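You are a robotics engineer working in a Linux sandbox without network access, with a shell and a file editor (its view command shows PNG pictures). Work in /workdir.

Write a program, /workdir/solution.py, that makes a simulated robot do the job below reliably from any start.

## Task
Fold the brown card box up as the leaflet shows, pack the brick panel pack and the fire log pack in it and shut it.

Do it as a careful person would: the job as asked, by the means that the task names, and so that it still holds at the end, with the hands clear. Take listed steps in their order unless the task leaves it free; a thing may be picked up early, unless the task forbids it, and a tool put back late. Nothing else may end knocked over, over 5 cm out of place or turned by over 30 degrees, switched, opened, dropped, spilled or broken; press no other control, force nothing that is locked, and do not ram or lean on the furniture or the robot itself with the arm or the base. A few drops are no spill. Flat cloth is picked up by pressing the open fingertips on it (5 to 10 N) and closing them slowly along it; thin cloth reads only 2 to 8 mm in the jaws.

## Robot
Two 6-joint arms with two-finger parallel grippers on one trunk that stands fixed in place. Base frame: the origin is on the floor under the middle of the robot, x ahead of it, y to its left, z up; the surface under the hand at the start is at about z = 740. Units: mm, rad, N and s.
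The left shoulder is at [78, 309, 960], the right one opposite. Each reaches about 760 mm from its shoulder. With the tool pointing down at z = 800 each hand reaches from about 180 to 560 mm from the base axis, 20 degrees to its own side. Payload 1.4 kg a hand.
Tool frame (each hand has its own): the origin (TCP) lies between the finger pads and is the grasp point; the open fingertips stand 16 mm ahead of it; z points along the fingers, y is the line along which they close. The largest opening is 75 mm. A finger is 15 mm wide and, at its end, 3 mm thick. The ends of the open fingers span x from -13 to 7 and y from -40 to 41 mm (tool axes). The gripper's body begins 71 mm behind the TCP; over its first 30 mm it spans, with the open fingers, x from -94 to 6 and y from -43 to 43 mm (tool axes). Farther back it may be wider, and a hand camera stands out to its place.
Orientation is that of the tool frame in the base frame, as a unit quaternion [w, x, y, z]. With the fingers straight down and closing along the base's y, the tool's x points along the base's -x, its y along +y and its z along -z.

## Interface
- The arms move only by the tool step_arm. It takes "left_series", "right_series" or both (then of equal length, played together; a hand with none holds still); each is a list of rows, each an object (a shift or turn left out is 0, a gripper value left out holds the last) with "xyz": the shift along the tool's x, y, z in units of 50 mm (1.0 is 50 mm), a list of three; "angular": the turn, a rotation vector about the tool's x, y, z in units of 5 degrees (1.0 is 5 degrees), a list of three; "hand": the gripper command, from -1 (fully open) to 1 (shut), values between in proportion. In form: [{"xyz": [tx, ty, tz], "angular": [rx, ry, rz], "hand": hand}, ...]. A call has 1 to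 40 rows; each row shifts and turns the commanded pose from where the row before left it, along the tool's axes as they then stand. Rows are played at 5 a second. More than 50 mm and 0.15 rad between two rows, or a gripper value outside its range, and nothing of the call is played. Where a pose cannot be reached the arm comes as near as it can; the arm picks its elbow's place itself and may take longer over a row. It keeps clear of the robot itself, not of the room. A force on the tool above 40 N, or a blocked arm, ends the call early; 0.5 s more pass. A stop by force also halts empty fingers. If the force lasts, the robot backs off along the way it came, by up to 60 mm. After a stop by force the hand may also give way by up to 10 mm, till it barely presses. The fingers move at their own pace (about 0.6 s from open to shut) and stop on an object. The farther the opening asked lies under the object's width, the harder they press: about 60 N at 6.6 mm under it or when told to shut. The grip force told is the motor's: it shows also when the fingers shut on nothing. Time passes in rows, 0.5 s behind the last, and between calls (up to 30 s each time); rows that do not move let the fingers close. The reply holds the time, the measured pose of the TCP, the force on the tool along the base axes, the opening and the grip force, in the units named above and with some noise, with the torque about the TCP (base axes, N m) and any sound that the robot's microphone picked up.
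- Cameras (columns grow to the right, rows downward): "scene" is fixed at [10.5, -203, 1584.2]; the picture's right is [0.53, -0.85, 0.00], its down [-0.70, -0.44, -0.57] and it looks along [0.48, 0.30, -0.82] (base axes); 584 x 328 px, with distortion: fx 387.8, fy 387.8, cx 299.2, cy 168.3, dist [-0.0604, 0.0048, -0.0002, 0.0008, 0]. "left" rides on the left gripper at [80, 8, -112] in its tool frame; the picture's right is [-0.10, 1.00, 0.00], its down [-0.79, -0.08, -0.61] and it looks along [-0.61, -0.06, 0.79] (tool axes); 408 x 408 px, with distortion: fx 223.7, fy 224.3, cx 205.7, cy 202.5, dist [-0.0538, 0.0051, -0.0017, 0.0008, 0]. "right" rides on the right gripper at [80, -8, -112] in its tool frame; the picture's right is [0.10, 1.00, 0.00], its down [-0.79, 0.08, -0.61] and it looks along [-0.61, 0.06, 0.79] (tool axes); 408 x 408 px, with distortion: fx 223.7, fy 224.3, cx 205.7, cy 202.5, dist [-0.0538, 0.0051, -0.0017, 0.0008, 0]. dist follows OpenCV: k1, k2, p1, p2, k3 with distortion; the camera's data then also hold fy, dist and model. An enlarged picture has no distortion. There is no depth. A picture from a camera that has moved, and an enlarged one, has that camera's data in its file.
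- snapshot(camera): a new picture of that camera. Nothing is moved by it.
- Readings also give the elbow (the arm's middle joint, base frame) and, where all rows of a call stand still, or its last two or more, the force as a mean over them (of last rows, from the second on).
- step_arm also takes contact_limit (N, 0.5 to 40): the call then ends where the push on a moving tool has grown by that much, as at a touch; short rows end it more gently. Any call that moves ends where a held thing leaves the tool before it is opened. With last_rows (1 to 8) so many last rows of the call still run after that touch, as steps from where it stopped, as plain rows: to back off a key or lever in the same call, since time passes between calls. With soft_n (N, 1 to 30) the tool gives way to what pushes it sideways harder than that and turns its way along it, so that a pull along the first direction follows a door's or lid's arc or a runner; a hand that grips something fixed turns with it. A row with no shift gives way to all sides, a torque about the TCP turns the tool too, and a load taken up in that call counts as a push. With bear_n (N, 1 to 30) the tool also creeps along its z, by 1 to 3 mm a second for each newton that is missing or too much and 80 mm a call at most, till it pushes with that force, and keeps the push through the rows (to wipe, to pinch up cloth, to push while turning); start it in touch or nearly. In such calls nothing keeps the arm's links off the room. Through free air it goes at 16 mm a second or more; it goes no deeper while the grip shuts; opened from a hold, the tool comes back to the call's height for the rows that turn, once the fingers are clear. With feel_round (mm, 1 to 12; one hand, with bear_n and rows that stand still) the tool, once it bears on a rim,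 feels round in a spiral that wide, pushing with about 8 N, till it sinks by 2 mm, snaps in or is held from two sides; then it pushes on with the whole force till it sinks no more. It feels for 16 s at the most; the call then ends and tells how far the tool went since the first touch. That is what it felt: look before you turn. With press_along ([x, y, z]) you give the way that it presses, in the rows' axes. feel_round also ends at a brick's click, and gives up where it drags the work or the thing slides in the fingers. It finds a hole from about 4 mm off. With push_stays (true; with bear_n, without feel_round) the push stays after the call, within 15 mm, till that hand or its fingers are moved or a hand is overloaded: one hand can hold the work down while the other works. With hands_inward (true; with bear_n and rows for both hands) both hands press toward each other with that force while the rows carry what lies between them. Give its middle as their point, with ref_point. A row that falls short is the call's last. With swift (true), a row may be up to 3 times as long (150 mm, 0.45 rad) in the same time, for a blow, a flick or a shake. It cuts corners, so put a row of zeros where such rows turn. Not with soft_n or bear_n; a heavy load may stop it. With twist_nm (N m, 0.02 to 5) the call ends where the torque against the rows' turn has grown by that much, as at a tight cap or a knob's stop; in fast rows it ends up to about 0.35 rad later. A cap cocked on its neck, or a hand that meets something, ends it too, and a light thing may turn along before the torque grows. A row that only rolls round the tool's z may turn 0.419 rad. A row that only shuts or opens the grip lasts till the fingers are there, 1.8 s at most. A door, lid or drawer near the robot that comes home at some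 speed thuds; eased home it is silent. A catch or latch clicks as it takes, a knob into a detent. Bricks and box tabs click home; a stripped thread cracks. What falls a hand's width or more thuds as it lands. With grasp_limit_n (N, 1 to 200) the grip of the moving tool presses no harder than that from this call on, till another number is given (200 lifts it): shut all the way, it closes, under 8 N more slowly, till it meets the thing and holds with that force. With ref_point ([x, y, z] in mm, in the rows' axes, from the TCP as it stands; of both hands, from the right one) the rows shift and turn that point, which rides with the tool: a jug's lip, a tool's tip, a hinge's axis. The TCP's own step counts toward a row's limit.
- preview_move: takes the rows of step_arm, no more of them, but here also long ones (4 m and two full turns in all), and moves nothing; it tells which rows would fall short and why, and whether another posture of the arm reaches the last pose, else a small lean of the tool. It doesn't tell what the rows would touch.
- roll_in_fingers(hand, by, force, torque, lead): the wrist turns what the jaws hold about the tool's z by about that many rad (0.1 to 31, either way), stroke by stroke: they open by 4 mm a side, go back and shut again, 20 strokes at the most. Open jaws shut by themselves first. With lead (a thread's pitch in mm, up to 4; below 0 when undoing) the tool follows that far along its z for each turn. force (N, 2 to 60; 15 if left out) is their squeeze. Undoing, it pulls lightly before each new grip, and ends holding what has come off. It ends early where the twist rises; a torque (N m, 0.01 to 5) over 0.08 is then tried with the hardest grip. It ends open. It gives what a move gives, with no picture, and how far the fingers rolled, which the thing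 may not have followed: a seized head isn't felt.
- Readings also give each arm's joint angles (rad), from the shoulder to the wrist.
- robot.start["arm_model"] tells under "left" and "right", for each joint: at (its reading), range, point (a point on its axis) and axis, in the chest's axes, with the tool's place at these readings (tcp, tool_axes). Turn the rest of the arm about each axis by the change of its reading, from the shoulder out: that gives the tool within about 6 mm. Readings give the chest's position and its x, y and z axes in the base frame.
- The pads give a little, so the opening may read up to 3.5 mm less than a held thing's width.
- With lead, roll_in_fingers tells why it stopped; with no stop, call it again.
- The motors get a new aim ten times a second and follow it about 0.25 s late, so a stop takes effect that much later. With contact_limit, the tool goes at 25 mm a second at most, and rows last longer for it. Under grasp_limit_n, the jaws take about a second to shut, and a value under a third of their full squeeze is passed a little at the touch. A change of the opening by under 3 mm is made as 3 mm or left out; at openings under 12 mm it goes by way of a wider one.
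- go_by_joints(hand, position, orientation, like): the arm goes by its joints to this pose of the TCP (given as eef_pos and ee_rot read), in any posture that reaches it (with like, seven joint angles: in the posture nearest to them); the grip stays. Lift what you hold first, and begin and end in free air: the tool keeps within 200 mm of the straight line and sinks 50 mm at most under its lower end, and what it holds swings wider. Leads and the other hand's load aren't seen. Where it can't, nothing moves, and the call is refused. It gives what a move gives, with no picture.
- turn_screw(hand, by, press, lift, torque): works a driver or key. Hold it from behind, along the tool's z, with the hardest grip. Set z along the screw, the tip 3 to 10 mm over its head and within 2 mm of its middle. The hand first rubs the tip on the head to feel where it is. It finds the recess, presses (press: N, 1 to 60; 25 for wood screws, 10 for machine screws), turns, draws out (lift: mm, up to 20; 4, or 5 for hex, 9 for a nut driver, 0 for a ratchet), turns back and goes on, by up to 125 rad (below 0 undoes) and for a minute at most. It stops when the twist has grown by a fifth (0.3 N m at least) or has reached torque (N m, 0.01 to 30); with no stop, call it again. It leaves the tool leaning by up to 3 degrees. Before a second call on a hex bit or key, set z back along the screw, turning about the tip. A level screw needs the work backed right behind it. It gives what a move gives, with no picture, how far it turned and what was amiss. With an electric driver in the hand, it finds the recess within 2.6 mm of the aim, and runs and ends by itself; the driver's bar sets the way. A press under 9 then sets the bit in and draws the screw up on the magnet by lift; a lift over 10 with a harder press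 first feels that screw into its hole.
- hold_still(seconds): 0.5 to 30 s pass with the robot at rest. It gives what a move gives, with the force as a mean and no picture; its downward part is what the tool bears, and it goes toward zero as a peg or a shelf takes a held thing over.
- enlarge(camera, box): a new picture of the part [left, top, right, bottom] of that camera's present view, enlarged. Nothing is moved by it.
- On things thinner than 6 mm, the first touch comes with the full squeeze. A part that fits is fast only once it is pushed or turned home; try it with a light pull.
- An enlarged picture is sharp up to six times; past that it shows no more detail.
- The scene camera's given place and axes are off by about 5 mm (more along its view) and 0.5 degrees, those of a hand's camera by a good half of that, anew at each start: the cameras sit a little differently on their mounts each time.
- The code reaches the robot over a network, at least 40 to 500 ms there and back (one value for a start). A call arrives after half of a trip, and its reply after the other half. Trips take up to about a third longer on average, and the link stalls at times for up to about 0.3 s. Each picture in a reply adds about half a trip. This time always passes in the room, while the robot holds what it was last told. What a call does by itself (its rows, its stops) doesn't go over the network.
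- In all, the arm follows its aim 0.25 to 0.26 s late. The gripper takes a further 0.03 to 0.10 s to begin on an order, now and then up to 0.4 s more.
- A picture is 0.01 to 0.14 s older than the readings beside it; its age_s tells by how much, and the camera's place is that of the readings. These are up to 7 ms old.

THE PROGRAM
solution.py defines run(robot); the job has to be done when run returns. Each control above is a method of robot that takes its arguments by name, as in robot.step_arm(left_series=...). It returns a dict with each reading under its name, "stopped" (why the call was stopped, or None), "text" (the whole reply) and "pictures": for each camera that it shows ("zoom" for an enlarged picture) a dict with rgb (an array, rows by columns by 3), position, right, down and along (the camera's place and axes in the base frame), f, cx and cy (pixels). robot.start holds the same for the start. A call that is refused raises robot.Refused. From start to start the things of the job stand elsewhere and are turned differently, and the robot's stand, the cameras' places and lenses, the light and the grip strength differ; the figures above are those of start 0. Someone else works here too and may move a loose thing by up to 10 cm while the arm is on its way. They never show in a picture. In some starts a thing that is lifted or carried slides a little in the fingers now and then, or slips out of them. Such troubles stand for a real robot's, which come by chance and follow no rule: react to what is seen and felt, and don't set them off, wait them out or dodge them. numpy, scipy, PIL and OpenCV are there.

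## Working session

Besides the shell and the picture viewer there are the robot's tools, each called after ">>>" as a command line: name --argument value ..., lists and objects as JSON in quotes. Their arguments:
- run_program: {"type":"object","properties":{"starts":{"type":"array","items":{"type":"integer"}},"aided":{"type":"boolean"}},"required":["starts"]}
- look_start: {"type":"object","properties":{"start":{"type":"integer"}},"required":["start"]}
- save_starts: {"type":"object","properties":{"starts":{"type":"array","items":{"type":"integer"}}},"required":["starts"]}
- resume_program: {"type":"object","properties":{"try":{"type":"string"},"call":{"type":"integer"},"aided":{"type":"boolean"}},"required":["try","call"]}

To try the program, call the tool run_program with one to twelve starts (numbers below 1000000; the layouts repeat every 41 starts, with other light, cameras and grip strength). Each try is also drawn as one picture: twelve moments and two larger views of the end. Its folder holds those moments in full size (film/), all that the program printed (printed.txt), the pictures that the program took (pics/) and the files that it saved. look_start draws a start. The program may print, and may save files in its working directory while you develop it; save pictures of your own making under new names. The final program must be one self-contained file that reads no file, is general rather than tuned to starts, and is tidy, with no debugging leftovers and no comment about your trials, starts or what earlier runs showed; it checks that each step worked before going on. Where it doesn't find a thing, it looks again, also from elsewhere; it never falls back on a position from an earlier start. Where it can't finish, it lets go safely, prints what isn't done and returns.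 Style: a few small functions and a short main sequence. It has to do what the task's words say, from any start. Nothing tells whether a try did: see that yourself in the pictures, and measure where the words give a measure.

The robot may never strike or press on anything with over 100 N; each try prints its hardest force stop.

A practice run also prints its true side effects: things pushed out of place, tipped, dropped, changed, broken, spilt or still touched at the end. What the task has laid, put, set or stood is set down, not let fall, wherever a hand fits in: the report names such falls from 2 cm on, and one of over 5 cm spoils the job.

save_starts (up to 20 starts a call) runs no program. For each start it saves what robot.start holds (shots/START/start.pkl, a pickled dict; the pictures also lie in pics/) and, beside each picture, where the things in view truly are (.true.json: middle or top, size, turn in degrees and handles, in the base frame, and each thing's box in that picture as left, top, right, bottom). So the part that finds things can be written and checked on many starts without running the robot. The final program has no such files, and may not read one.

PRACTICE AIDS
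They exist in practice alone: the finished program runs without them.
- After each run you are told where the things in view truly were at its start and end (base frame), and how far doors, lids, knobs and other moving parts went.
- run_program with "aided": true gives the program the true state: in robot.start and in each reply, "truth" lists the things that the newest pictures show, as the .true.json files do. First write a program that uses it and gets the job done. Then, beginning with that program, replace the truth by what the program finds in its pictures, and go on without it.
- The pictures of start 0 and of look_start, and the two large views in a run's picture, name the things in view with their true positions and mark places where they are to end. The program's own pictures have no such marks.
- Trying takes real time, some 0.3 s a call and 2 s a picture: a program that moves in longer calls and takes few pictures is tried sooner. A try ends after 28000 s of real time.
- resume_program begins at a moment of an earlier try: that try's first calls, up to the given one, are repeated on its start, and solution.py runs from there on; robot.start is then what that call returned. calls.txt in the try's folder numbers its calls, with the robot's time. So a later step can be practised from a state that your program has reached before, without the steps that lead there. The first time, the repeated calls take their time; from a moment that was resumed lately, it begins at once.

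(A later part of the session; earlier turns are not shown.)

```bash
cd /workdir; cat src/00_head.py src/05_model.py src/08_hand.py src/10_arm.py
```

```text
"""Fold the card box as the leaflet shows, pack the two packs and shut the lid. Units: mm, N, s; angles in degrees
unless they are joint angles or rotation vectors (rad)."""
import re

import cv2
import numpy as np
from scipy.optimize import least_squares
from scipy.spatial import cKDTree
from scipy.spatial.distance import cdist
from scipy.spatial.transform import Rotation as Rot

TABLE = 740.0
UP = np.array([0.0, 0.0, 1.0])
DOWN = np.diag([-1.0, 1.0, -1.0])       # the tool pointing straight down, its camera toward the robot
TIP = np.array([0.0, 0.0, 16.0])        # the end of the shut fingers in the tool frame


class Failed(Exception):
    """A step did not work and could not be made good."""


def vec(*values):
    return np.array(values, float)


def unit(v):
    return v / (np.linalg.norm(v, axis=-1, keepdims=True) + 1e-12)


def rmat(v):
    return cv2.Rodrigues(np.asarray(v, float))[0]


def rvec(R):
    return Rot.from_matrix(R).as_rotvec()


def rx(angle):
    return rmat([np.radians(angle), 0, 0])


def ry(angle):
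    return rmat([0, np.radians(angle), 0])


def rz(angle):
    return rmat([0, 0, np.radians(angle)])


def cosd(angle):
    return np.cos(np.radians(angle))


def sind(angle):
    return np.sin(np.radians(angle))


# ---------------------------------------------------------------- shapes

THICK = 2.8
PACKS = {'brick panel pack': (81, 48, 16), 'fire log pack': (62, 42, 17)}


def mirrored(half):
    return half + [(u, -v) for u, v in half[::-1]]


def box_panels():
    """name: (parent, a point of the crease, its axis, outline); u runs from the front wall to the lid, v to the left."""
    panels = {
        'floor': (None, (0, 0), (0, 0), mirrored([(-64, 76.5), (64, 76.5)])),
        'front': ('floor', (-64, 0), (0, 1), mirrored([(-115, 77), (-64, 77)])),
        'top': ('front', (-115, 0), (0, 1), mirrored([(-122, 73.5), (-115, 73.5)])),
        'inner': ('top', (-122, 0), (0, 1), mirrored([(-170, 24), (-173, 26.5), (-173, 57.5), (-170, 60),
                                                       (-170, 70.5), (-122, 73.5)])),
        'back': ('floor', (64, 0), (0, -1), mirrored([(64, 76.3), (115, 76.3)])),
        'lid': ('back', (115, 0), (0, -1), mirrored([(115, 72.3), (233, 72.3)])),
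        'tuck': ('lid', (233, 0), (0, -1), mirrored([(233, 66.5), (275.5, 55)]))}
    ear = [(61, 79.5), (119.4, 79.5), (119.4, 114.8), (100, 125.2), (61, 125.2)]
    wing = [(121.3, 72), (226, 72), (210, 114.3), (168, 114.3), (153, 106.2), (139.7, 97.8), (130.5, 89.8), (124.4, 81.3)]
    for s, name in ((1, 'left'), (-1, 'right')):
        panels[name + ' side'] = ('floor', (0, 76.5 * s), (s, 0), [(u, v * s) for u, v in
                                                                    [(-61, 76.5), (61, 76.5), (61, 127.3), (-61, 127.3)]])
        panels[name + ' front ear'] = (name + ' side', (-61, 0), (0, 1), [(-u, v * s) for u, v in ear])
        panels[name + ' back ear'] = (name + ' side', (61, 0), (0, -1), [(u, v * s) for u, v in ear])
        panels[name + ' wing'] = ('lid', (0, 72 * s), (s, 0), [(u, v * s) for u, v in wing])
    return panels


PANELS = box_panels()
SLOTS = [[(-59, 23.5 * s), (-54.5, 23.5 * s), (-54.5, 60 * s), (-59, 60 * s)] for s in (1, -1)]


def panel_frames(angles):
    """name: (R, t) that takes the panel from the flat blank to its place in the box frame."""
    frames = {'floor': (np.eye(3), np.zeros(3))}
    for name, (parent, point, axis, _) in PANELS.items():
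        if parent:
            (R, t), point = frames[parent], vec(*point, THICK / 2)
            turn = rmat(vec(*axis, 0) * np.radians(angles.get(name, 0)))
            frames[name] = (R @ turn, t + R @ (point - turn @ point))
    return frames


def crease(name, angles, along=0):
    """A point of the panel's crease, and the way in which the panel points when flat and when folded square."""
    parent, point, axis, _ = PANELS[name]
    R, t = panel_frames(angles)[parent]
    return R @ (vec(*point, THICK / 2) + along * np.abs(vec(*axis, 0))) + t, R @ np.cross(UP, vec(*axis, 0)), R @ UP


def project(pic, P, pose=None):
    pos, R = pose if pose is not None else cam_pose(pic)
    d = (P - pos) @ R
    z = np.maximum(d[..., 2], 1e-3)
    x, y = d[..., 0] / z, d[..., 1] / z
    if 'dist' in pic:
        k1, k2, p1, p2 = pic['dist'][:4]
        r2 = np.minimum(x * x + y * y, 4.0)
        g = 1 + k1 * r2 + k2 * r2 * r2
        x, y = x * g + 2 * p1 * x * y + p2 * (r2 + 2 * x * x), y * g + p1 * (r2 + 2 * y * y) + 2 * p2 * x * y
    return np.stack([pic['f'] * x + pic['cx'], pic.get('fy', pic['f']) * y + pic['cy']], -1)


def cam_pose(pic):
    return np.array(pic['position']), Rot.from_matrix(np.array([pic['right'], pic['down'], pic['along']]).T).as_matrix()


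def block(xs, ys, zs):
    return np.array([(x, y, z) for x in xs for y in ys for z in zs], float)


def hand_solids(opening):
    """The hand as convex pieces, in tool axes from the tip."""
    sections = [(0, -5, 3), (-26, -29, 6), (-48, -50, 15), (-65, -93, 23.5), (-82, -93, 23.5)]   # z, least x, thickness
    solids = [np.vstack([block((x, 6.5), (s * opening / 2, s * (opening / 2 + t)), (z,)) for z, x, t in pair])
              for s in (1, -1) for pair in zip(sections, sections[1:])]
    return solids + [block((-90, 7), (-44, 44), (-78, -102)), block((-93, -15), (-29, 29), (-102, -160))]


CAMERA_SOLIDS = [block((60, 108), (-30, 30), (-112, -160)), block((-20, 80), (-8, 8), (-140, -160))]


def tool(lean_x=0, lean_y=0, roll=0):
    """Tool axes: rolled from DOWN, then with the wrist leaning by so much toward x and y."""
    return rmat(np.radians(vec(-lean_y, lean_x, 0))) @ rz(roll) @ DOWN


def crosswise(*attitude):
    """Such tool axes of the room, in the frame of the box when it lies crosswise with its lid to the left."""
    return rz(-90) @ tool(*attitude)


def foremost(R, way, y=(-3, 3)):
    """The corner of the fingers' end that lies foremost along the way, from the tip."""
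    corners = block((-5, 6.5), y, (0,)) @ R.T
    return corners[np.argmax(corners @ way)]


# ---------------------------------------------------------------- arms

JOINTS = [0, 1, 3, 4, 5, 6]
STIFFNESS = vec(80, 80, 80, 10, 10, 10) * 1000          # N mm / rad
SLACK = np.radians([0.16, 0.03, 0, 0.08, 0.12, 0.12])   # half the play between a motor and its link
DEAD_BAND = np.radians([0.5, 1.3, 0.9, 0.75, 0.8, 0.6])  # first guess of how far friction keeps a joint from its aim


class Arm:
    """One arm: its kinematics, its calibration, and rows that make up for the friction in its joints."""

    def __init__(self, cell, side, start):
        self.cell, self.side, self.sign = cell, side, 1 if side == 'left' else -1
        model, chest = start['arm_model'][side], np.array(start['chest position'])
        self.rest = np.array(model['at'])[JOINTS]
        self.limits = np.array(model['range'])[JOINTS]
        self.points = np.array(model['point'])[JOINTS] + chest
        self.axes = unit(np.array(model['axis'])[JOINTS])
        self.rest_R = Rot.from_matrix(np.array(model['tool_axes']).T).as_matrix()
        self.rest_tip = np.array(model['tcp']) + chest + self.rest_R @ TIP
        position, R = cam_pose(start['pictures'][side])
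        self.mount = self.given_mount = (self.rest_R.T @ (position - self.rest_tip), self.rest_R.T @ R)
        self.offset = np.zeros(6)                       # true joint angles less the readings
        self.base = (np.zeros(3), np.eye(3))            # how the arm's foot is truly shifted and tilted
        self.lag = np.array([-DEAD_BAND, DEAD_BAND])    # aim less reading after a move backward, forward
        self.goal = self.rest.copy()                    # where the joints are meant to be (as read)
        self.aim = self.rest.copy()                     # where they are told to be
        self.way = np.zeros(6)                          # the way in which each joint last went
        self.turned = self.rest.copy()                  # where it began to go that way
        self.load = np.zeros(6)                         # how far its aim lies beyond its goal, to push
        self.grip = 75.0

    @property
    def other(self):
        return self.cell.arms[self.sign > 0]

    def fk(self, q):
        """Tip, tool axes, and a point and the axis of each joint."""
        R, t, points, axes = np.eye(3), np.zeros(3), [], []
        for point, axis, turn in zip(self.points, self.axes, q - self.rest):
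            points.append(R @ point + t)
            axes.append(R @ axis)
            Ri = rmat(axis * turn)
            t, R = t + R @ (point - Ri @ point), R @ Ri
        return R @ self.rest_tip + t, R @ self.rest_R, np.array(points), np.array(axes)

    def truly(self, q):
        """What fk gives, for the arm as it truly stands at these readings."""
        sag = vec(0, 0.007 * np.sin(q[1]), 0, 0.013 * np.sin(q[1:4].sum()) * np.sin(q[4]), 0, 0)
        tip, R, points, axes = self.fk(q + self.offset + sag)
        foot, (shift, tilt) = self.points[0], self.base
        return foot + shift + tilt @ (tip - foot), tilt @ R, foot + shift + (points - foot) @ tilt.T, axes @ tilt.T

    def ik(self, p, R, q, margin=0.06):
        """Joint readings near q that truly put the tip at (p, R), and by how many mm they miss it."""
        low, high = self.limits[:, 0] + margin, self.limits[:, 1] - margin
        low[2] = 0.42
        for _ in range(40):
            tip, axes_now, points, axes = self.truly(q)
            error = np.r_[p - tip, 150 * cv2.Rodrigues(R @ axes_now.T)[0].ravel()]
            if np.linalg.norm(error) < 0.05:
                break
            J = np.vstack([np.cross(axes, tip - points).T, 150 * axes.T])
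            step = np.linalg.solve(J.T @ J + 30 * np.eye(6), J.T @ error)
            before, q = q, np.clip(q + step * min(1, 0.5 / np.abs(step).max()), low, high)
            if np.abs(q - before).max() < 1e-4:
                break
        return q, np.linalg.norm(error)

    def motors(self):
        return np.array(self.cell.last[self.side + '_joint angles'])[JOINTS]

    def joints(self):
        return np.clip(self.turned, self.motors() - SLACK, self.motors() + SLACK)

    def pose(self):
        return self.truly(self.joints())[:2]

    def meant(self):
        return self.truly(self.goal)[:2]

    def camera(self, q):
        tip, R = self.truly(q)[:2]
        return tip + R @ self.mount[0], R @ self.mount[1]

    def line(self, poses, pace, tolerance=3):
        """Joint goals along straight lines through the poses, pace mm apart."""
        (p0, R0), q, goals = self.meant(), self.goal, []
        for p, R in poses:
            R = R0 if R is None else R
            turn = rvec(R0.T @ R)
            n = int(max(1, np.ceil(np.linalg.norm(p - p0) / pace), np.ceil(np.linalg.norm(turn) / min(0.1, pace / 150))))
            for s in np.arange(1, n + 1) / n:
                q, miss = self.ik(p0 + (p - p0) * s, R0 @ rmat(turn * s), q)
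                if miss > tolerance:
                    raise Failed(f'the {self.side} arm cannot reach {np.round(p)}')
                goals.append(q)
            p0, R0 = p, R
        return goals

    def sweep(self, q, pace=35):
        """Joint goals on the straight way in joint space to q, easing out."""
        poses = [self.fk(self.goal + (q - self.goal) * s)[:2] for s in np.linspace(0, 1, 9)]
        length = max(max(np.linalg.norm(b[0] - a[0]) / pace, np.linalg.norm(rvec(a[1].T @ b[1])) / 0.1)
                     for a, b in zip(poses, poses[1:])) * 8
        shares = np.arange(1, int(length) + 2) / (int(length) + 1)
        shares = np.r_[shares[:-1], 1 - shares[0] / 3, 1]
        return [self.goal + (q - self.goal) * s for s in shares]

    def command(self, aim, grip):
        """The rows of step_arm that take the commanded pose to these joint angles."""
        start, (p0, R0), (p1, R1) = self.aim, self.fk(self.aim)[:2], self.fk(aim)[:2]
        count, rows = 1 + int(max(np.linalg.norm(p1 - p0) / 46, np.linalg.norm(rvec(R0.T @ R1)) / 0.14)), []
        for share in np.arange(1, count + 1) / count:
            p1, R1 = self.fk(start + (aim - start) * share)[:2]
            rows.append({'xyz': list(R0.T @ (p1 - R1 @ TIP - p0 + R0 @ TIP) / 50), 'angular': list(np.degrees(rvec(R0.T @ R1)) / 5)})
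            p0, R0 = p1, R1
        self.aim = aim
        if grip is not None:
            rows[0]['hand'] = 1 - grip / 37.5
        return rows

    def give(self, q, push):
        """How far the joints' aim has to lie beyond q for the tip to push with that force."""
        tip, _, points, axes = self.truly(q)
        return np.cross(axes, tip - points) @ push / STIFFNESS

    def rows(self, goals, push=None):
        """Rows that take the joints through the goals, led by the friction's lag, pushing with the force `push`."""
        rows = []
        for q in goals:
            load = np.zeros(6) if push is None else self.give(q, push)
            step, strain = q - self.goal, load - self.load
            way = np.where(np.abs(step) > 4e-4, np.sign(step), np.where(np.abs(strain) > 2e-3, np.sign(strain), self.way))
            self.turned, self.way, self.load = np.where(way != self.way, self.goal, self.turned), way, load
            lead = load + self.lag.mean(0) + way * (self.lag[1] - self.lag[0]) / 2
            rows.append([np.clip(q + lead, self.limits[:, 0] + 0.02, self.limits[:, 1] - 0.02), None])
            self.goal = q
        return rows

    def run(self, goals, push=None, grip=None, rest=1):
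        self.cell.play({self: self.with_grip(self.rows(goals, push), grip)}, rest)

    def clasp(self, force):
        """Shut the fingers with that force; tells the opening."""
        self.cell.play({self: self.with_grip([], 0)}, rest=7, grasp_limit_n=force)
        return self.cell.last[self.side + '_gripper_width']

    def with_grip(self, rows, grip=None):
        if grip is not None:
            rows = rows or [[self.aim, None]]
            rows[0][1] = self.grip = float(np.clip(grip, 0, 75))
        return rows

    def start_afresh(self):
        """In free air: make the commanded pose the measured one, since after a stop it is not known for sure."""
        last, here = self.cell.last, self.motors()
        self.cell.last = self.cell.robot.go_by_joints(hand=self.side, position=last[self.side + '_eef_pos'],
                                                      orientation=last[self.side + '_ee_rot'], like=last[self.side + '_joint angles'])
        self.aim, self.goal = here, self.motors()

    def learn(self):
        """After a move through free air: note how far each joint lags its aim."""
        lag = self.aim - self.joints()
        for j in np.flatnonzero(self.way):
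            k = int(self.way[j] > 0)
            guess = self.way[j] * DEAD_BAND[j]
            self.lag[k, j] += 0.7 * (np.clip(lag[j], guess - 0.02, guess + 0.02) - self.lag[k, j])

    def settle(self, tolerance=1.2, tries=4):
        """In free air: nudge the joints till the tip is where it is meant to be."""
        goal = self.goal
        for _ in range(tries):
            self.learn()
            if np.linalg.norm(self.pose()[0] - self.meant()[0]) < tolerance:
                break
            now = self.joints()
            self.goal = np.where(np.abs(goal - now) > 0.0015, now, goal)
            self.run([goal], rest=2)

    def move(self, *poses, pace=12, push=None, grip=None, settle=False):
        self.run(self.line(poses, pace), push, grip)
        if settle:
            self.settle()

    def travel(self, p, R, grip=None, settle=True):
        q, miss = min((self.ik(p, R, seed) for seed in (self.goal, self.rest)), key=lambda found: max(found[1], 0.5))
        if miss > 3:
            raise Failed(f'the {self.side} arm cannot reach {np.round(p)}')
        self.run(self.sweep(q), grip=grip, rest=2)
        if settle:
            self.settle()

    def reaches(self, poses):
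        q = self.rest
        for p, R in poses:
            q, miss = self.ik(p, R, q, margin=0.16)
            if miss > 0.5:
                return False
        return True

    def rows_through(self, steps, pace):
        """Rows through the steps (position, axes, force[, opening]) of the box frame."""
        cell, rows = self.cell, []
        for p, R, push, *grip in steps:
            goals = self.line([(cell.at(*p), None if R is None else cell.turn @ R)], pace)
            rows += self.with_grip(self.rows(goals, cell.turn @ push), *grip)
        return rows

    def follow(self, steps, pace=12, rest=1):
        self.cell.play({self: self.rows_through(steps, pace)}, rest)

    def insist(self, way, force, most):
        """Push harder along the way till the tip is where it is meant to be; tells how far short it stays."""
        (tip, _, points, axes), way = self.truly(self.goal), self.cell.turn @ way
        give = np.sum((np.cross(axes, tip - points) @ way) ** 2 / STIFFNESS)
        while (short := (tip - self.pose()[0]) @ way) > 1.5 and force < most:
            force = min(most, force + max(0.5, short / give))
            self.run([self.goal], push=way * force, rest=2)
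        return short
```

```bash
cd /workdir; cat src/20_cell.py src/25_sight.py src/28_moves.py
```

```text
class Cell:
    """The robot with both arms, its last readings, and what is known of the things on the table."""

    def __init__(self, robot):
        self.robot, self.last = robot, robot.start
        self.left, self.right = Arm(self, 'left', robot.start), Arm(self, 'right', robot.start)
        self.arms = (self.left, self.right)
        self.origin, self.turn = vec(450, 0, TABLE), np.eye(3)   # the box frame, till the box is found
        self.angles = dict.fromkeys(PANELS, 0.0)
        self.packs = {}                                          # name: [x, y, heading]
        self.obstacles = np.zeros((0, 3))
        self.near, self.edge = 0.0, 500.0                        # x of the table's near edge, y of its left one
        self.places = {}                                         # where the box is to lie for each part of the work
        self.middle = 0.0                                        # y of the place where the box is folded
        self.white = {}                                          # camera: the colour of the table
        self.sessions = []                                       # the calibration's looks at the blank
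        self.clicks = 0

    def play(self, series, rest=1, **options):
        """Play each arm's [aim, opening] together. What slides out between the fingers is no reason to stop."""
        count = max(map(len, series.values())) + rest
        series = {arm: rows + [[rows[-1][0], None]] * (count - len(rows)) for arm, rows in series.items()}
        done = 0
        while done < count:
            calls, ends, aims = {arm.side + '_series': [] for arm in series}, [], [arm.aim for arm in series]
            while done + len(ends) < count and max(ends, default=0) < 36:
                parts = [arm.command(*rows[done + len(ends)]) for arm, rows in series.items()]
                for rows, part in zip(calls.values(), parts):
                    rows += part + [{'xyz': [0, 0, 0]}] * (max(map(len, parts)) - len(part))
                ends.append(len(rows))
            try:
                self.last = self.robot.step_arm(**calls, **options)
            except self.robot.Refused as refusal:
                for arm, aim in zip(series, aims):
                    arm.aim = aim
                raise Failed(f'a move was refused: {refusal}')
            self.clicks += self.last['text'].count('click')
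            stop = self.last['stopped']
            if stop or 'out of reach' in self.last['text']:
                row = re.search(r'row (\d+)', stop or self.last['text'])
                done += sum(end < int(row.group(1)) for end in ends) if row else len(ends) - 1
                series = {arm: series.get(arm, [[arm.aim, None]] * count) for arm in self.arms}
                for arm, rows in series.items():                 # a stop leaves both arms aiming where they stand
                    arm.aim = arm.motors() if stop else rows[min(done, count - 1)][0]
                if not stop or 'left the tool' not in stop:
                    raise Failed('a move was stopped: ' + (stop or 'out of reach'))
            else:
                done += len(ends)

    def wait(self, seconds):
        self.last = self.robot.hold_still(seconds=seconds)

    def at(self, *p):
        return self.origin + self.turn @ vec(*p)

    def local(self, p):
        return (p - self.origin) @ self.turn

    @property
    def heading(self):
        return np.degrees(np.arctan2(self.turn[1, 0], self.turn[0, 0]))

    @property
    def place(self):
        return vec(*self.origin[:2], self.heading)

    @place.setter
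    def place(self, place):
        self.origin, self.turn = vec(*place[:2], TABLE), rz(place[2])


# ---------------------------------------------------------------- seeing

def sample(image, xy, interpolation=cv2.INTER_LINEAR):
    xy = xy.astype(np.float32)
    return cv2.remap(image, xy[..., 0], xy[..., 1], interpolation)


def ramp(value, low, high):
    return np.clip((value - low) / (high - low), 0, 1)


class View:
    """A new picture, the place of its camera, and its colours against those of the table."""

    def __init__(self, cell, arm=None):
        camera = arm.side if arm else 'scene'
        self.pic = cell.robot.snapshot(camera=camera)['pictures'][camera]
        self.arm, self.joints = arm, arm and arm.joints()
        self.pose = arm.camera(self.joints) if arm else cam_pose(self.pic)
        self.hidden = np.zeros(self.pic['rgb'].shape[:2], np.uint8)
        for solid in hand_solids(arm.grip) if arm else []:
            outline = project(self.pic, np.c_[solid[:, :2], np.maximum(solid[:, 2], -125)], arm.mount)
            cv2.fillConvexPoly(self.hidden, cv2.convexHull(outline.clip(-999, 999).astype(np.int32)), 1)
        self.hidden = cv2.dilate(self.hidden, np.ones((15, 15)))
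        self.measure(cell.white, camera)

    def measure(self, whites, camera):
        tone = np.log(cv2.GaussianBlur(self.pic['rgb'].astype(np.float32), (0, 0), 0.7) + 8)
        if camera not in whites:
            grey = tone[(np.ptp(tone, axis=-1) < 0.3) & (self.hidden == 0)]
            whites[camera] = np.median(grey[grey.sum(1) > np.percentile(grey.sum(1), 60)], 0)
        r, g, b = np.moveaxis(tone - whites[camera], -1, 0)
        self.warm, self.red, self.light = r - b, r - g, (r + g + b) / 3

    def likeness(self, thing):
        """For each pixel, up to 1 where it has the thing's colour; for card, down to -1 where it is grey."""
        if thing == 'brick panel pack':
            return ramp(self.red, 0.12, 0.25) * ramp(2 * self.red - self.warm, 0.04, 0.17)
        if thing == 'fire log pack':
            return ramp(-self.red, 0.03, 0.13) * ramp(-self.light, 0.2, 0.5)
        grey = (1 - ramp(np.abs(self.warm), 0.08, 0.34)) * (1 - ramp(np.abs(self.red), 0.08, 0.2))
        card = ramp(self.warm, 0.08, 0.34) * ramp(self.warm - 2 * self.red, -0.12, -0.02)
        return (card - grey) * ramp(self.light, -1.4, -1.1)

    def values(self, image, points):
        """What the image holds where these points are seen; 0 where they are out of sight."""
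        ahead = (points - self.pose[0]) @ self.pose[1]
        xy = project(self.pic, points, self.pose)
        xy[ahead[..., 2] < 0.6 * np.linalg.norm(ahead[..., :2], axis=-1)] = -9
        return sample((image * (self.hidden == 0)).astype(np.float32), xy)


def grid(centre, half, step):
    """Points on the table in a square round the centre; rows run along y."""
    ticks = np.arange(-(half // step), half // step + 1) * step
    x, y = np.meshgrid(centre[0] + ticks, centre[1] + ticks)
    return np.stack([x, y, np.full_like(x, TABLE, float)], -1)


class Chart:
    """A view's likeness to a thing, spread out on the table's plane."""

    def __init__(self, view, thing, centre, half, step):
        points = grid(centre, half, step)
        self.weight, self.corner, self.step = view.values(view.likeness(thing), points), points[0, 0, :2], step
        self.eye, self.labelled = view.pose[0], thing in PACKS
        self.visible = view.values(np.ones_like(view.light), points)

    def silhouette(self, faces):
        """1 where the faces are seen; a pack's last face is its white label, and counts -1."""
        mask = np.zeros(self.weight.shape, np.float32)
        for face in faces:
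            value = -1 if self.labelled and face is faces[-1] else 1
            flat = self.eye[:2] + (face - self.eye)[:, :2] * (self.eye[2] - TABLE) / np.maximum(self.eye[2] - face[:, 2:], 20)
            cv2.fillPoly(mask, [np.round((flat - self.corner) / self.step * 16).astype(np.int32)], value, shift=4)
        return mask

    def match(self, faces):
        """The area of the thing's colour, less that of other colours, in the silhouette of these faces."""
        return float(np.vdot(self.weight, self.silhouette(faces))) * self.step ** 2

    def share(self, faces):
        """The same, as a share of what can be seen of these faces."""
        within = self.silhouette(faces) > 0
        return self.match(faces) / self.step ** 2 / max(self.visible[within].sum(), 0.55 * within.sum(), 1)


def placed(faces, place):
    turn = rz(place[2]).T
    return [face @ turn + vec(*place[:2], TABLE) for face in faces]


def search(views, thing, faces, centre, reach, headings, step=4):
    """The place [x, y, heading] within reach of the centre where the faces cover most of the thing's colour."""
    half = reach + 1.5 * np.abs(np.vstack(faces)).max()
    charts, points = [Chart(view, thing, centre, half, step) for view in views], grid(centre, half, step)[..., :2]
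    near, found = np.abs(points - centre[:2]).max(-1) <= reach, []
    for heading in headings:
        there = placed(faces, (*centre[:2], heading))
        match = sum(cv2.filter2D(chart.weight, -1, chart.silhouette(there), borderType=cv2.BORDER_CONSTANT)
                    for chart in charts)[near]
        found.append((match.max(), *points[near][match.argmax()], heading))
    return vec(*max(found)[1:])


def climb(score, x, steps):
    """Pattern search from x for the highest score, with ever finer steps."""
    best = score(x)
    for scale in (1, 0.5, 0.25, 0.125):
        for _ in range(12):
            before = best
            for step in np.diag(steps) * scale:
                best, x = max([(best, x), (score(x + step), x + step), (score(x - step), x - step)], key=lambda pair: pair[0])
            if best == before:
                break
    return x, best


def box_faces(angles):
    frames = panel_frames(angles)
    return [np.c_[panel[3], np.full(len(panel[3]), THICK / 2)] @ frames[name][0].T + frames[name][1]
            for name, panel in PANELS.items()]


def locate_box(cell, views, names=(), reach=130, turns=range(-48, 49, 6)):
    """Find the box, and how far the named panels are folded; these keep their angles where they can't be seen.
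    Tells how well the pictures bear it out, from -1 to 1."""
    names, expected = list(names), vec(*[cell.angles[name] for name in names])
    place = search(views, 'card', box_faces(cell.angles), cell.place, reach, cell.heading + np.array(turns))
    charts = [Chart(view, 'card', place, 350, 1.25) for view in views]

    def faces(x):
        return placed(box_faces({**cell.angles, **dict(zip(names, x[3:]))}), x)

    def score(x):
        there = faces(x)
        return sum(chart.match(there) for chart in charts) - 4 * np.abs(x[3:] - expected).sum() + 50 * x[3:].clip(max=0).sum()

    fits = []
    for start in (place, cell.place):
        x = np.r_[start, expected]
        for i in list(range(3, len(x))) * 2:
            x = max((np.r_[x[:i], angle, x[i + 1:]] for angle in [x[i], *range(0, 130, 8)]), key=score)
        fits.append(climb(score, x, [4, 4, 2] + [8] * len(names)))
    x = max(fits, key=lambda fit: fit[1])[0]
    cell.place = x[:3]
    cell.angles.update(zip(names, x[3:]))
    under = np.concatenate([chart.weight[chart.silhouette(faces(x)) > 0] for chart in charts])
    return under.sum() / (np.abs(under).sum() + 0.1 * len(under) + 1)


def pack_faces(name):
    """Its top, its sides if they are coloured, and its label."""
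    corners = block((-0.5, 0.5), (-0.5, 0.5), (0, 1)) * PACKS[name]
    top, *sides = (corners[list(face)] for face in ((1, 3, 7, 5), (0, 1, 3, 2), (4, 5, 7, 6), (0, 1, 5, 4), (2, 3, 7, 6)))
    return [top, top * [0.42, 1, 1]] if name == 'brick panel pack' else [top, *sides, top * [0.85, 0.78, 1]]


def locate_pack(cell, views, name, centre, reach):
    """Look for the pack within reach of the centre; tells whether it is there."""
    faces = pack_faces(name)
    place = search(views, name, faces, centre, reach, range(0, 180, 10), step=3)
    if np.abs(cell.local(vec(*place[:2], TABLE))[:2]).max() < 64:
        faces = [face + THICK * UP for face in faces]
    place = search(views, name, faces, place, 24, range(0, 180, 4), step=1.5)
    charts = [Chart(view, name, place, 100, 0.8) for view in views]
    place, _ = climb(lambda x: sum(chart.match(placed(faces, x)) for chart in charts), place, [2, 2, 3])
    cell.seen = share = max(chart.share(placed(faces, place)) for chart in charts)
    if found := share > (0.42 if name == 'brick panel pack' else 0.2):
        cell.packs[name] = place
    return found


def table_end(view, points):
    """Of these rows of points, which lead off the table, the one on its edge; the last one if none is seen to be."""
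    grey = view.values(-view.likeness('card'), points) > 0.7
    light = view.values(view.light, points)
    usable = grey[:-4] & grey[4:] & (light[:-4] > -0.4)
    drop = np.where(usable, light[:-4] - light[4:], 0).clip(-0.5, 0.5).sum(1) / np.maximum(usable.sum(1), 20)
    return points[2 + drop.argmax() if drop.max() > 0.14 else -1, 0]


def map_obstacles(cell, views):
    """Points in what stands on the table beside the box and the packs: where no view sees the bare table behind.
    Thin parts don't show, so everything is taken to be 70 mm high at least."""
    floor = grid((520, -290), 300, 5)
    bare = [cv2.erode(((view.likeness('card') < -0.6) & (view.light > -0.6) & (view.hidden == 0)).astype(np.uint8), np.ones((7, 7)))
            for view in views]
    known = np.zeros(floor.shape[:2], np.uint8)
    for face in placed(box_faces(cell.angles), cell.place) + [placed(pack_faces(name), at)[0] for name, at in cell.packs.items()]:
        cv2.fillPoly(known, [np.round((face[:, :2] - floor[0, 0, :2]) / 5).astype(np.int32)], 1)

    def covered(height):
        return np.all([view.values(mask, floor + UP * height) < 0.5 for view, mask in zip(views, bare)], 0)

    seen = sum(view.values(np.ones_like(view.light), floor) > 0.5 for view in views) >= 2
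    solid = seen & covered(10) & (cv2.dilate(known, np.ones((9, 9))) == 0)
    solid, points = cv2.morphologyEx(solid.astype(np.uint8), cv2.MORPH_OPEN, np.ones((3, 3))) > 0, []
    for height in range(5, 230, 10):
        solid &= height < 70 or covered(height)
        points.append(floor[solid] + UP * height)
    return np.vstack(points)


# ---------------------------------------------------------------- getting about

def off_stand(arm, q, opening=0):
    """How far the hand is from the robot's stand."""
    tip, R = arm.truly(q)[:2]
    corners = np.vstack(hand_solids(opening) + CAMERA_SOLIDS) @ R.T + tip
    return np.hypot(np.maximum(corners[:, 0] - 148, 0), np.maximum(corners[:, 2] - 828, 0)).min() - 26


def room(arm, q, opening):
    """How far hand and forearm are from what stands on the table, from the table and from the robot itself."""
    tip, R, joints, _ = arm.truly(q)
    solids = hand_solids(opening) + CAMERA_SOLIDS
    low, high = (np.array([end(solid, 0) for solid in solids])[:, None] for end in (np.min, np.max))

    def gap(points):
        local = (points - tip) @ R
        return np.linalg.norm(np.maximum(np.maximum(low - local, local - high), 0), axis=-1).min(initial=999)

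    corners = np.vstack(solids)
    corners = corners[corners[:, 2] < -55] @ R.T + tip
    near = arm.cell.obstacles[np.linalg.norm(arm.cell.obstacles - joints[4], axis=1) < 300]
    forearm = cdist(np.linspace(joints[2], joints[4], 16), near).min(initial=999) - 44
    upper_arm = gap(np.r_[np.linspace(joints[1], joints[2], 8), np.linspace(joints[1], joints[1] - 130 * UP, 5)]) - 82
    return min(gap(near), forearm, upper_arm, off_stand(arm, q, opening), corners[:, 2].min() - TABLE + 5)


def within_reach(arm, R, *points):
    """These tool axes, leaning toward the arm's foot as far as it takes to reach all the points (box frame)."""
    cell = arm.cell
    back = unit((cell.local(arm.points[0]) - points[0]) * [1, 1, 0])
    for lean in range(0, 45, 3):
        leaning = rmat(np.cross(UP, back) * np.radians(lean)) @ R
        if arm.reaches([(cell.at(*p - 12 * back), cell.turn @ leaning) for p in points]):
            return leaning
    return R


def rise(arm, height):
    """Straight up to that height, or as nearly so as the arm can."""
    p = arm.meant()[0]
    if (left := TABLE + height - p[2]) > 1:
        arm.run(arm.line([(p + UP * min(10, left), None), (p + UP * left, None)], 20, tolerance=np.inf))


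def go(arm, p, R, height, grip=0):
    """Up to that height, over, and down to the point p of the box frame."""
    cell, over = arm.cell, vec(*p[:2], height)
    rise(arm, height)
    arm.travel(cell.at(*over), cell.turn @ within_reach(arm, R, over), grip=grip, settle=False)
    arm.move((cell.at(*p), cell.turn @ R), pace=20, settle=True)


def hold(arm, u, v, R, height=75, force=20):
    """Press the shut fingers on the card, leaning as it takes to reach it and to keep off the robot's stand."""
    cell = arm.cell
    R = cell.turn @ within_reach(arm, R, vec(u, v, 0), vec(u, v, height))
    for lean in range(0, 24, 3):
        q = arm.ik(cell.at(u, v, THICK), ry(lean) @ R, arm.rest)[0]
        if off_stand(arm, q + arm.give(q, -UP * force)) > 9:
            break
    R = cell.turn.T @ ry(lean) @ R
    p = vec(u, v, THICK - foremost(R, -UP)[2])
    go(arm, p + 7 * UP, R, height)
    arm.follow([(p, None, -UP * f) for f in (1, force / 2, force)], pace=4)


def post(arm, x, y, azimuth, lean, height=285):
    """Go high above the table, with the camera looking toward the azimuth."""
    p, leaning = vec(x, y, TABLE + height), [rz(azimuth) @ tool(-lean - more) for more in range(0, 30, 2)]
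    if np.linalg.norm(arm.meant()[0] - p) < 1 and arm.grip == 75:
        return
    rise(arm, 95)
    arm.travel(p, next((R for R in leaning if arm.reaches([(p, R)])), leaning[-1]), grip=75, settle=False)


def away(arm):
    s = arm.sign
    post(arm, 310, s * (max(s * arm.cell.middle, s * arm.cell.origin[1] - 20) + 250), -25 * s, 21)


def peer(arm):
    arm.cell.wait(0.6)
    return View(arm.cell, arm)


def overview(cell, aside=0):
    """Both hands' views of the place where the box is folded."""
    for arm in sorted(cell.arms, key=lambda arm: -arm.meant()[0][2]):
        post(arm, 310, cell.middle + aside + 170 * arm.sign, -45 * arm.sign, 21)
    cell.wait(0.6)
    return [View(cell, arm) for arm in cell.arms]


def look(cell, names=()):
    """See where the box is and how far the named panels are folded."""
    for aside in (0, 50, -50):
        if locate_box(cell, overview(cell, aside), names) > 0.6:
            return
    raise Failed('the box is not to be seen')


def let_go(cell):
    """Take the load off both hands, open them and lift them clear."""
    for arm in cell.arms:
        arm.goal = arm.joints()
        for step in (lambda: arm.run([arm.goal], rest=2),
                     lambda: arm.run([], grip=cell.last[arm.side + '_gripper_width'] + 16, rest=3),
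                     lambda: rise(arm, 130), arm.start_afresh):
            try:
                step()
            except (Failed, cell.robot.Refused) as trouble:
                arm.goal = arm.joints()
                print(trouble)


def attempt(cell, action, *arguments):
    """Do the action; if it fails, let go. Tells whether it ran to its end."""
    try:
        action(*arguments)
        return True
    except Failed as trouble:
        print(trouble)
        let_go(cell)
        return False
```

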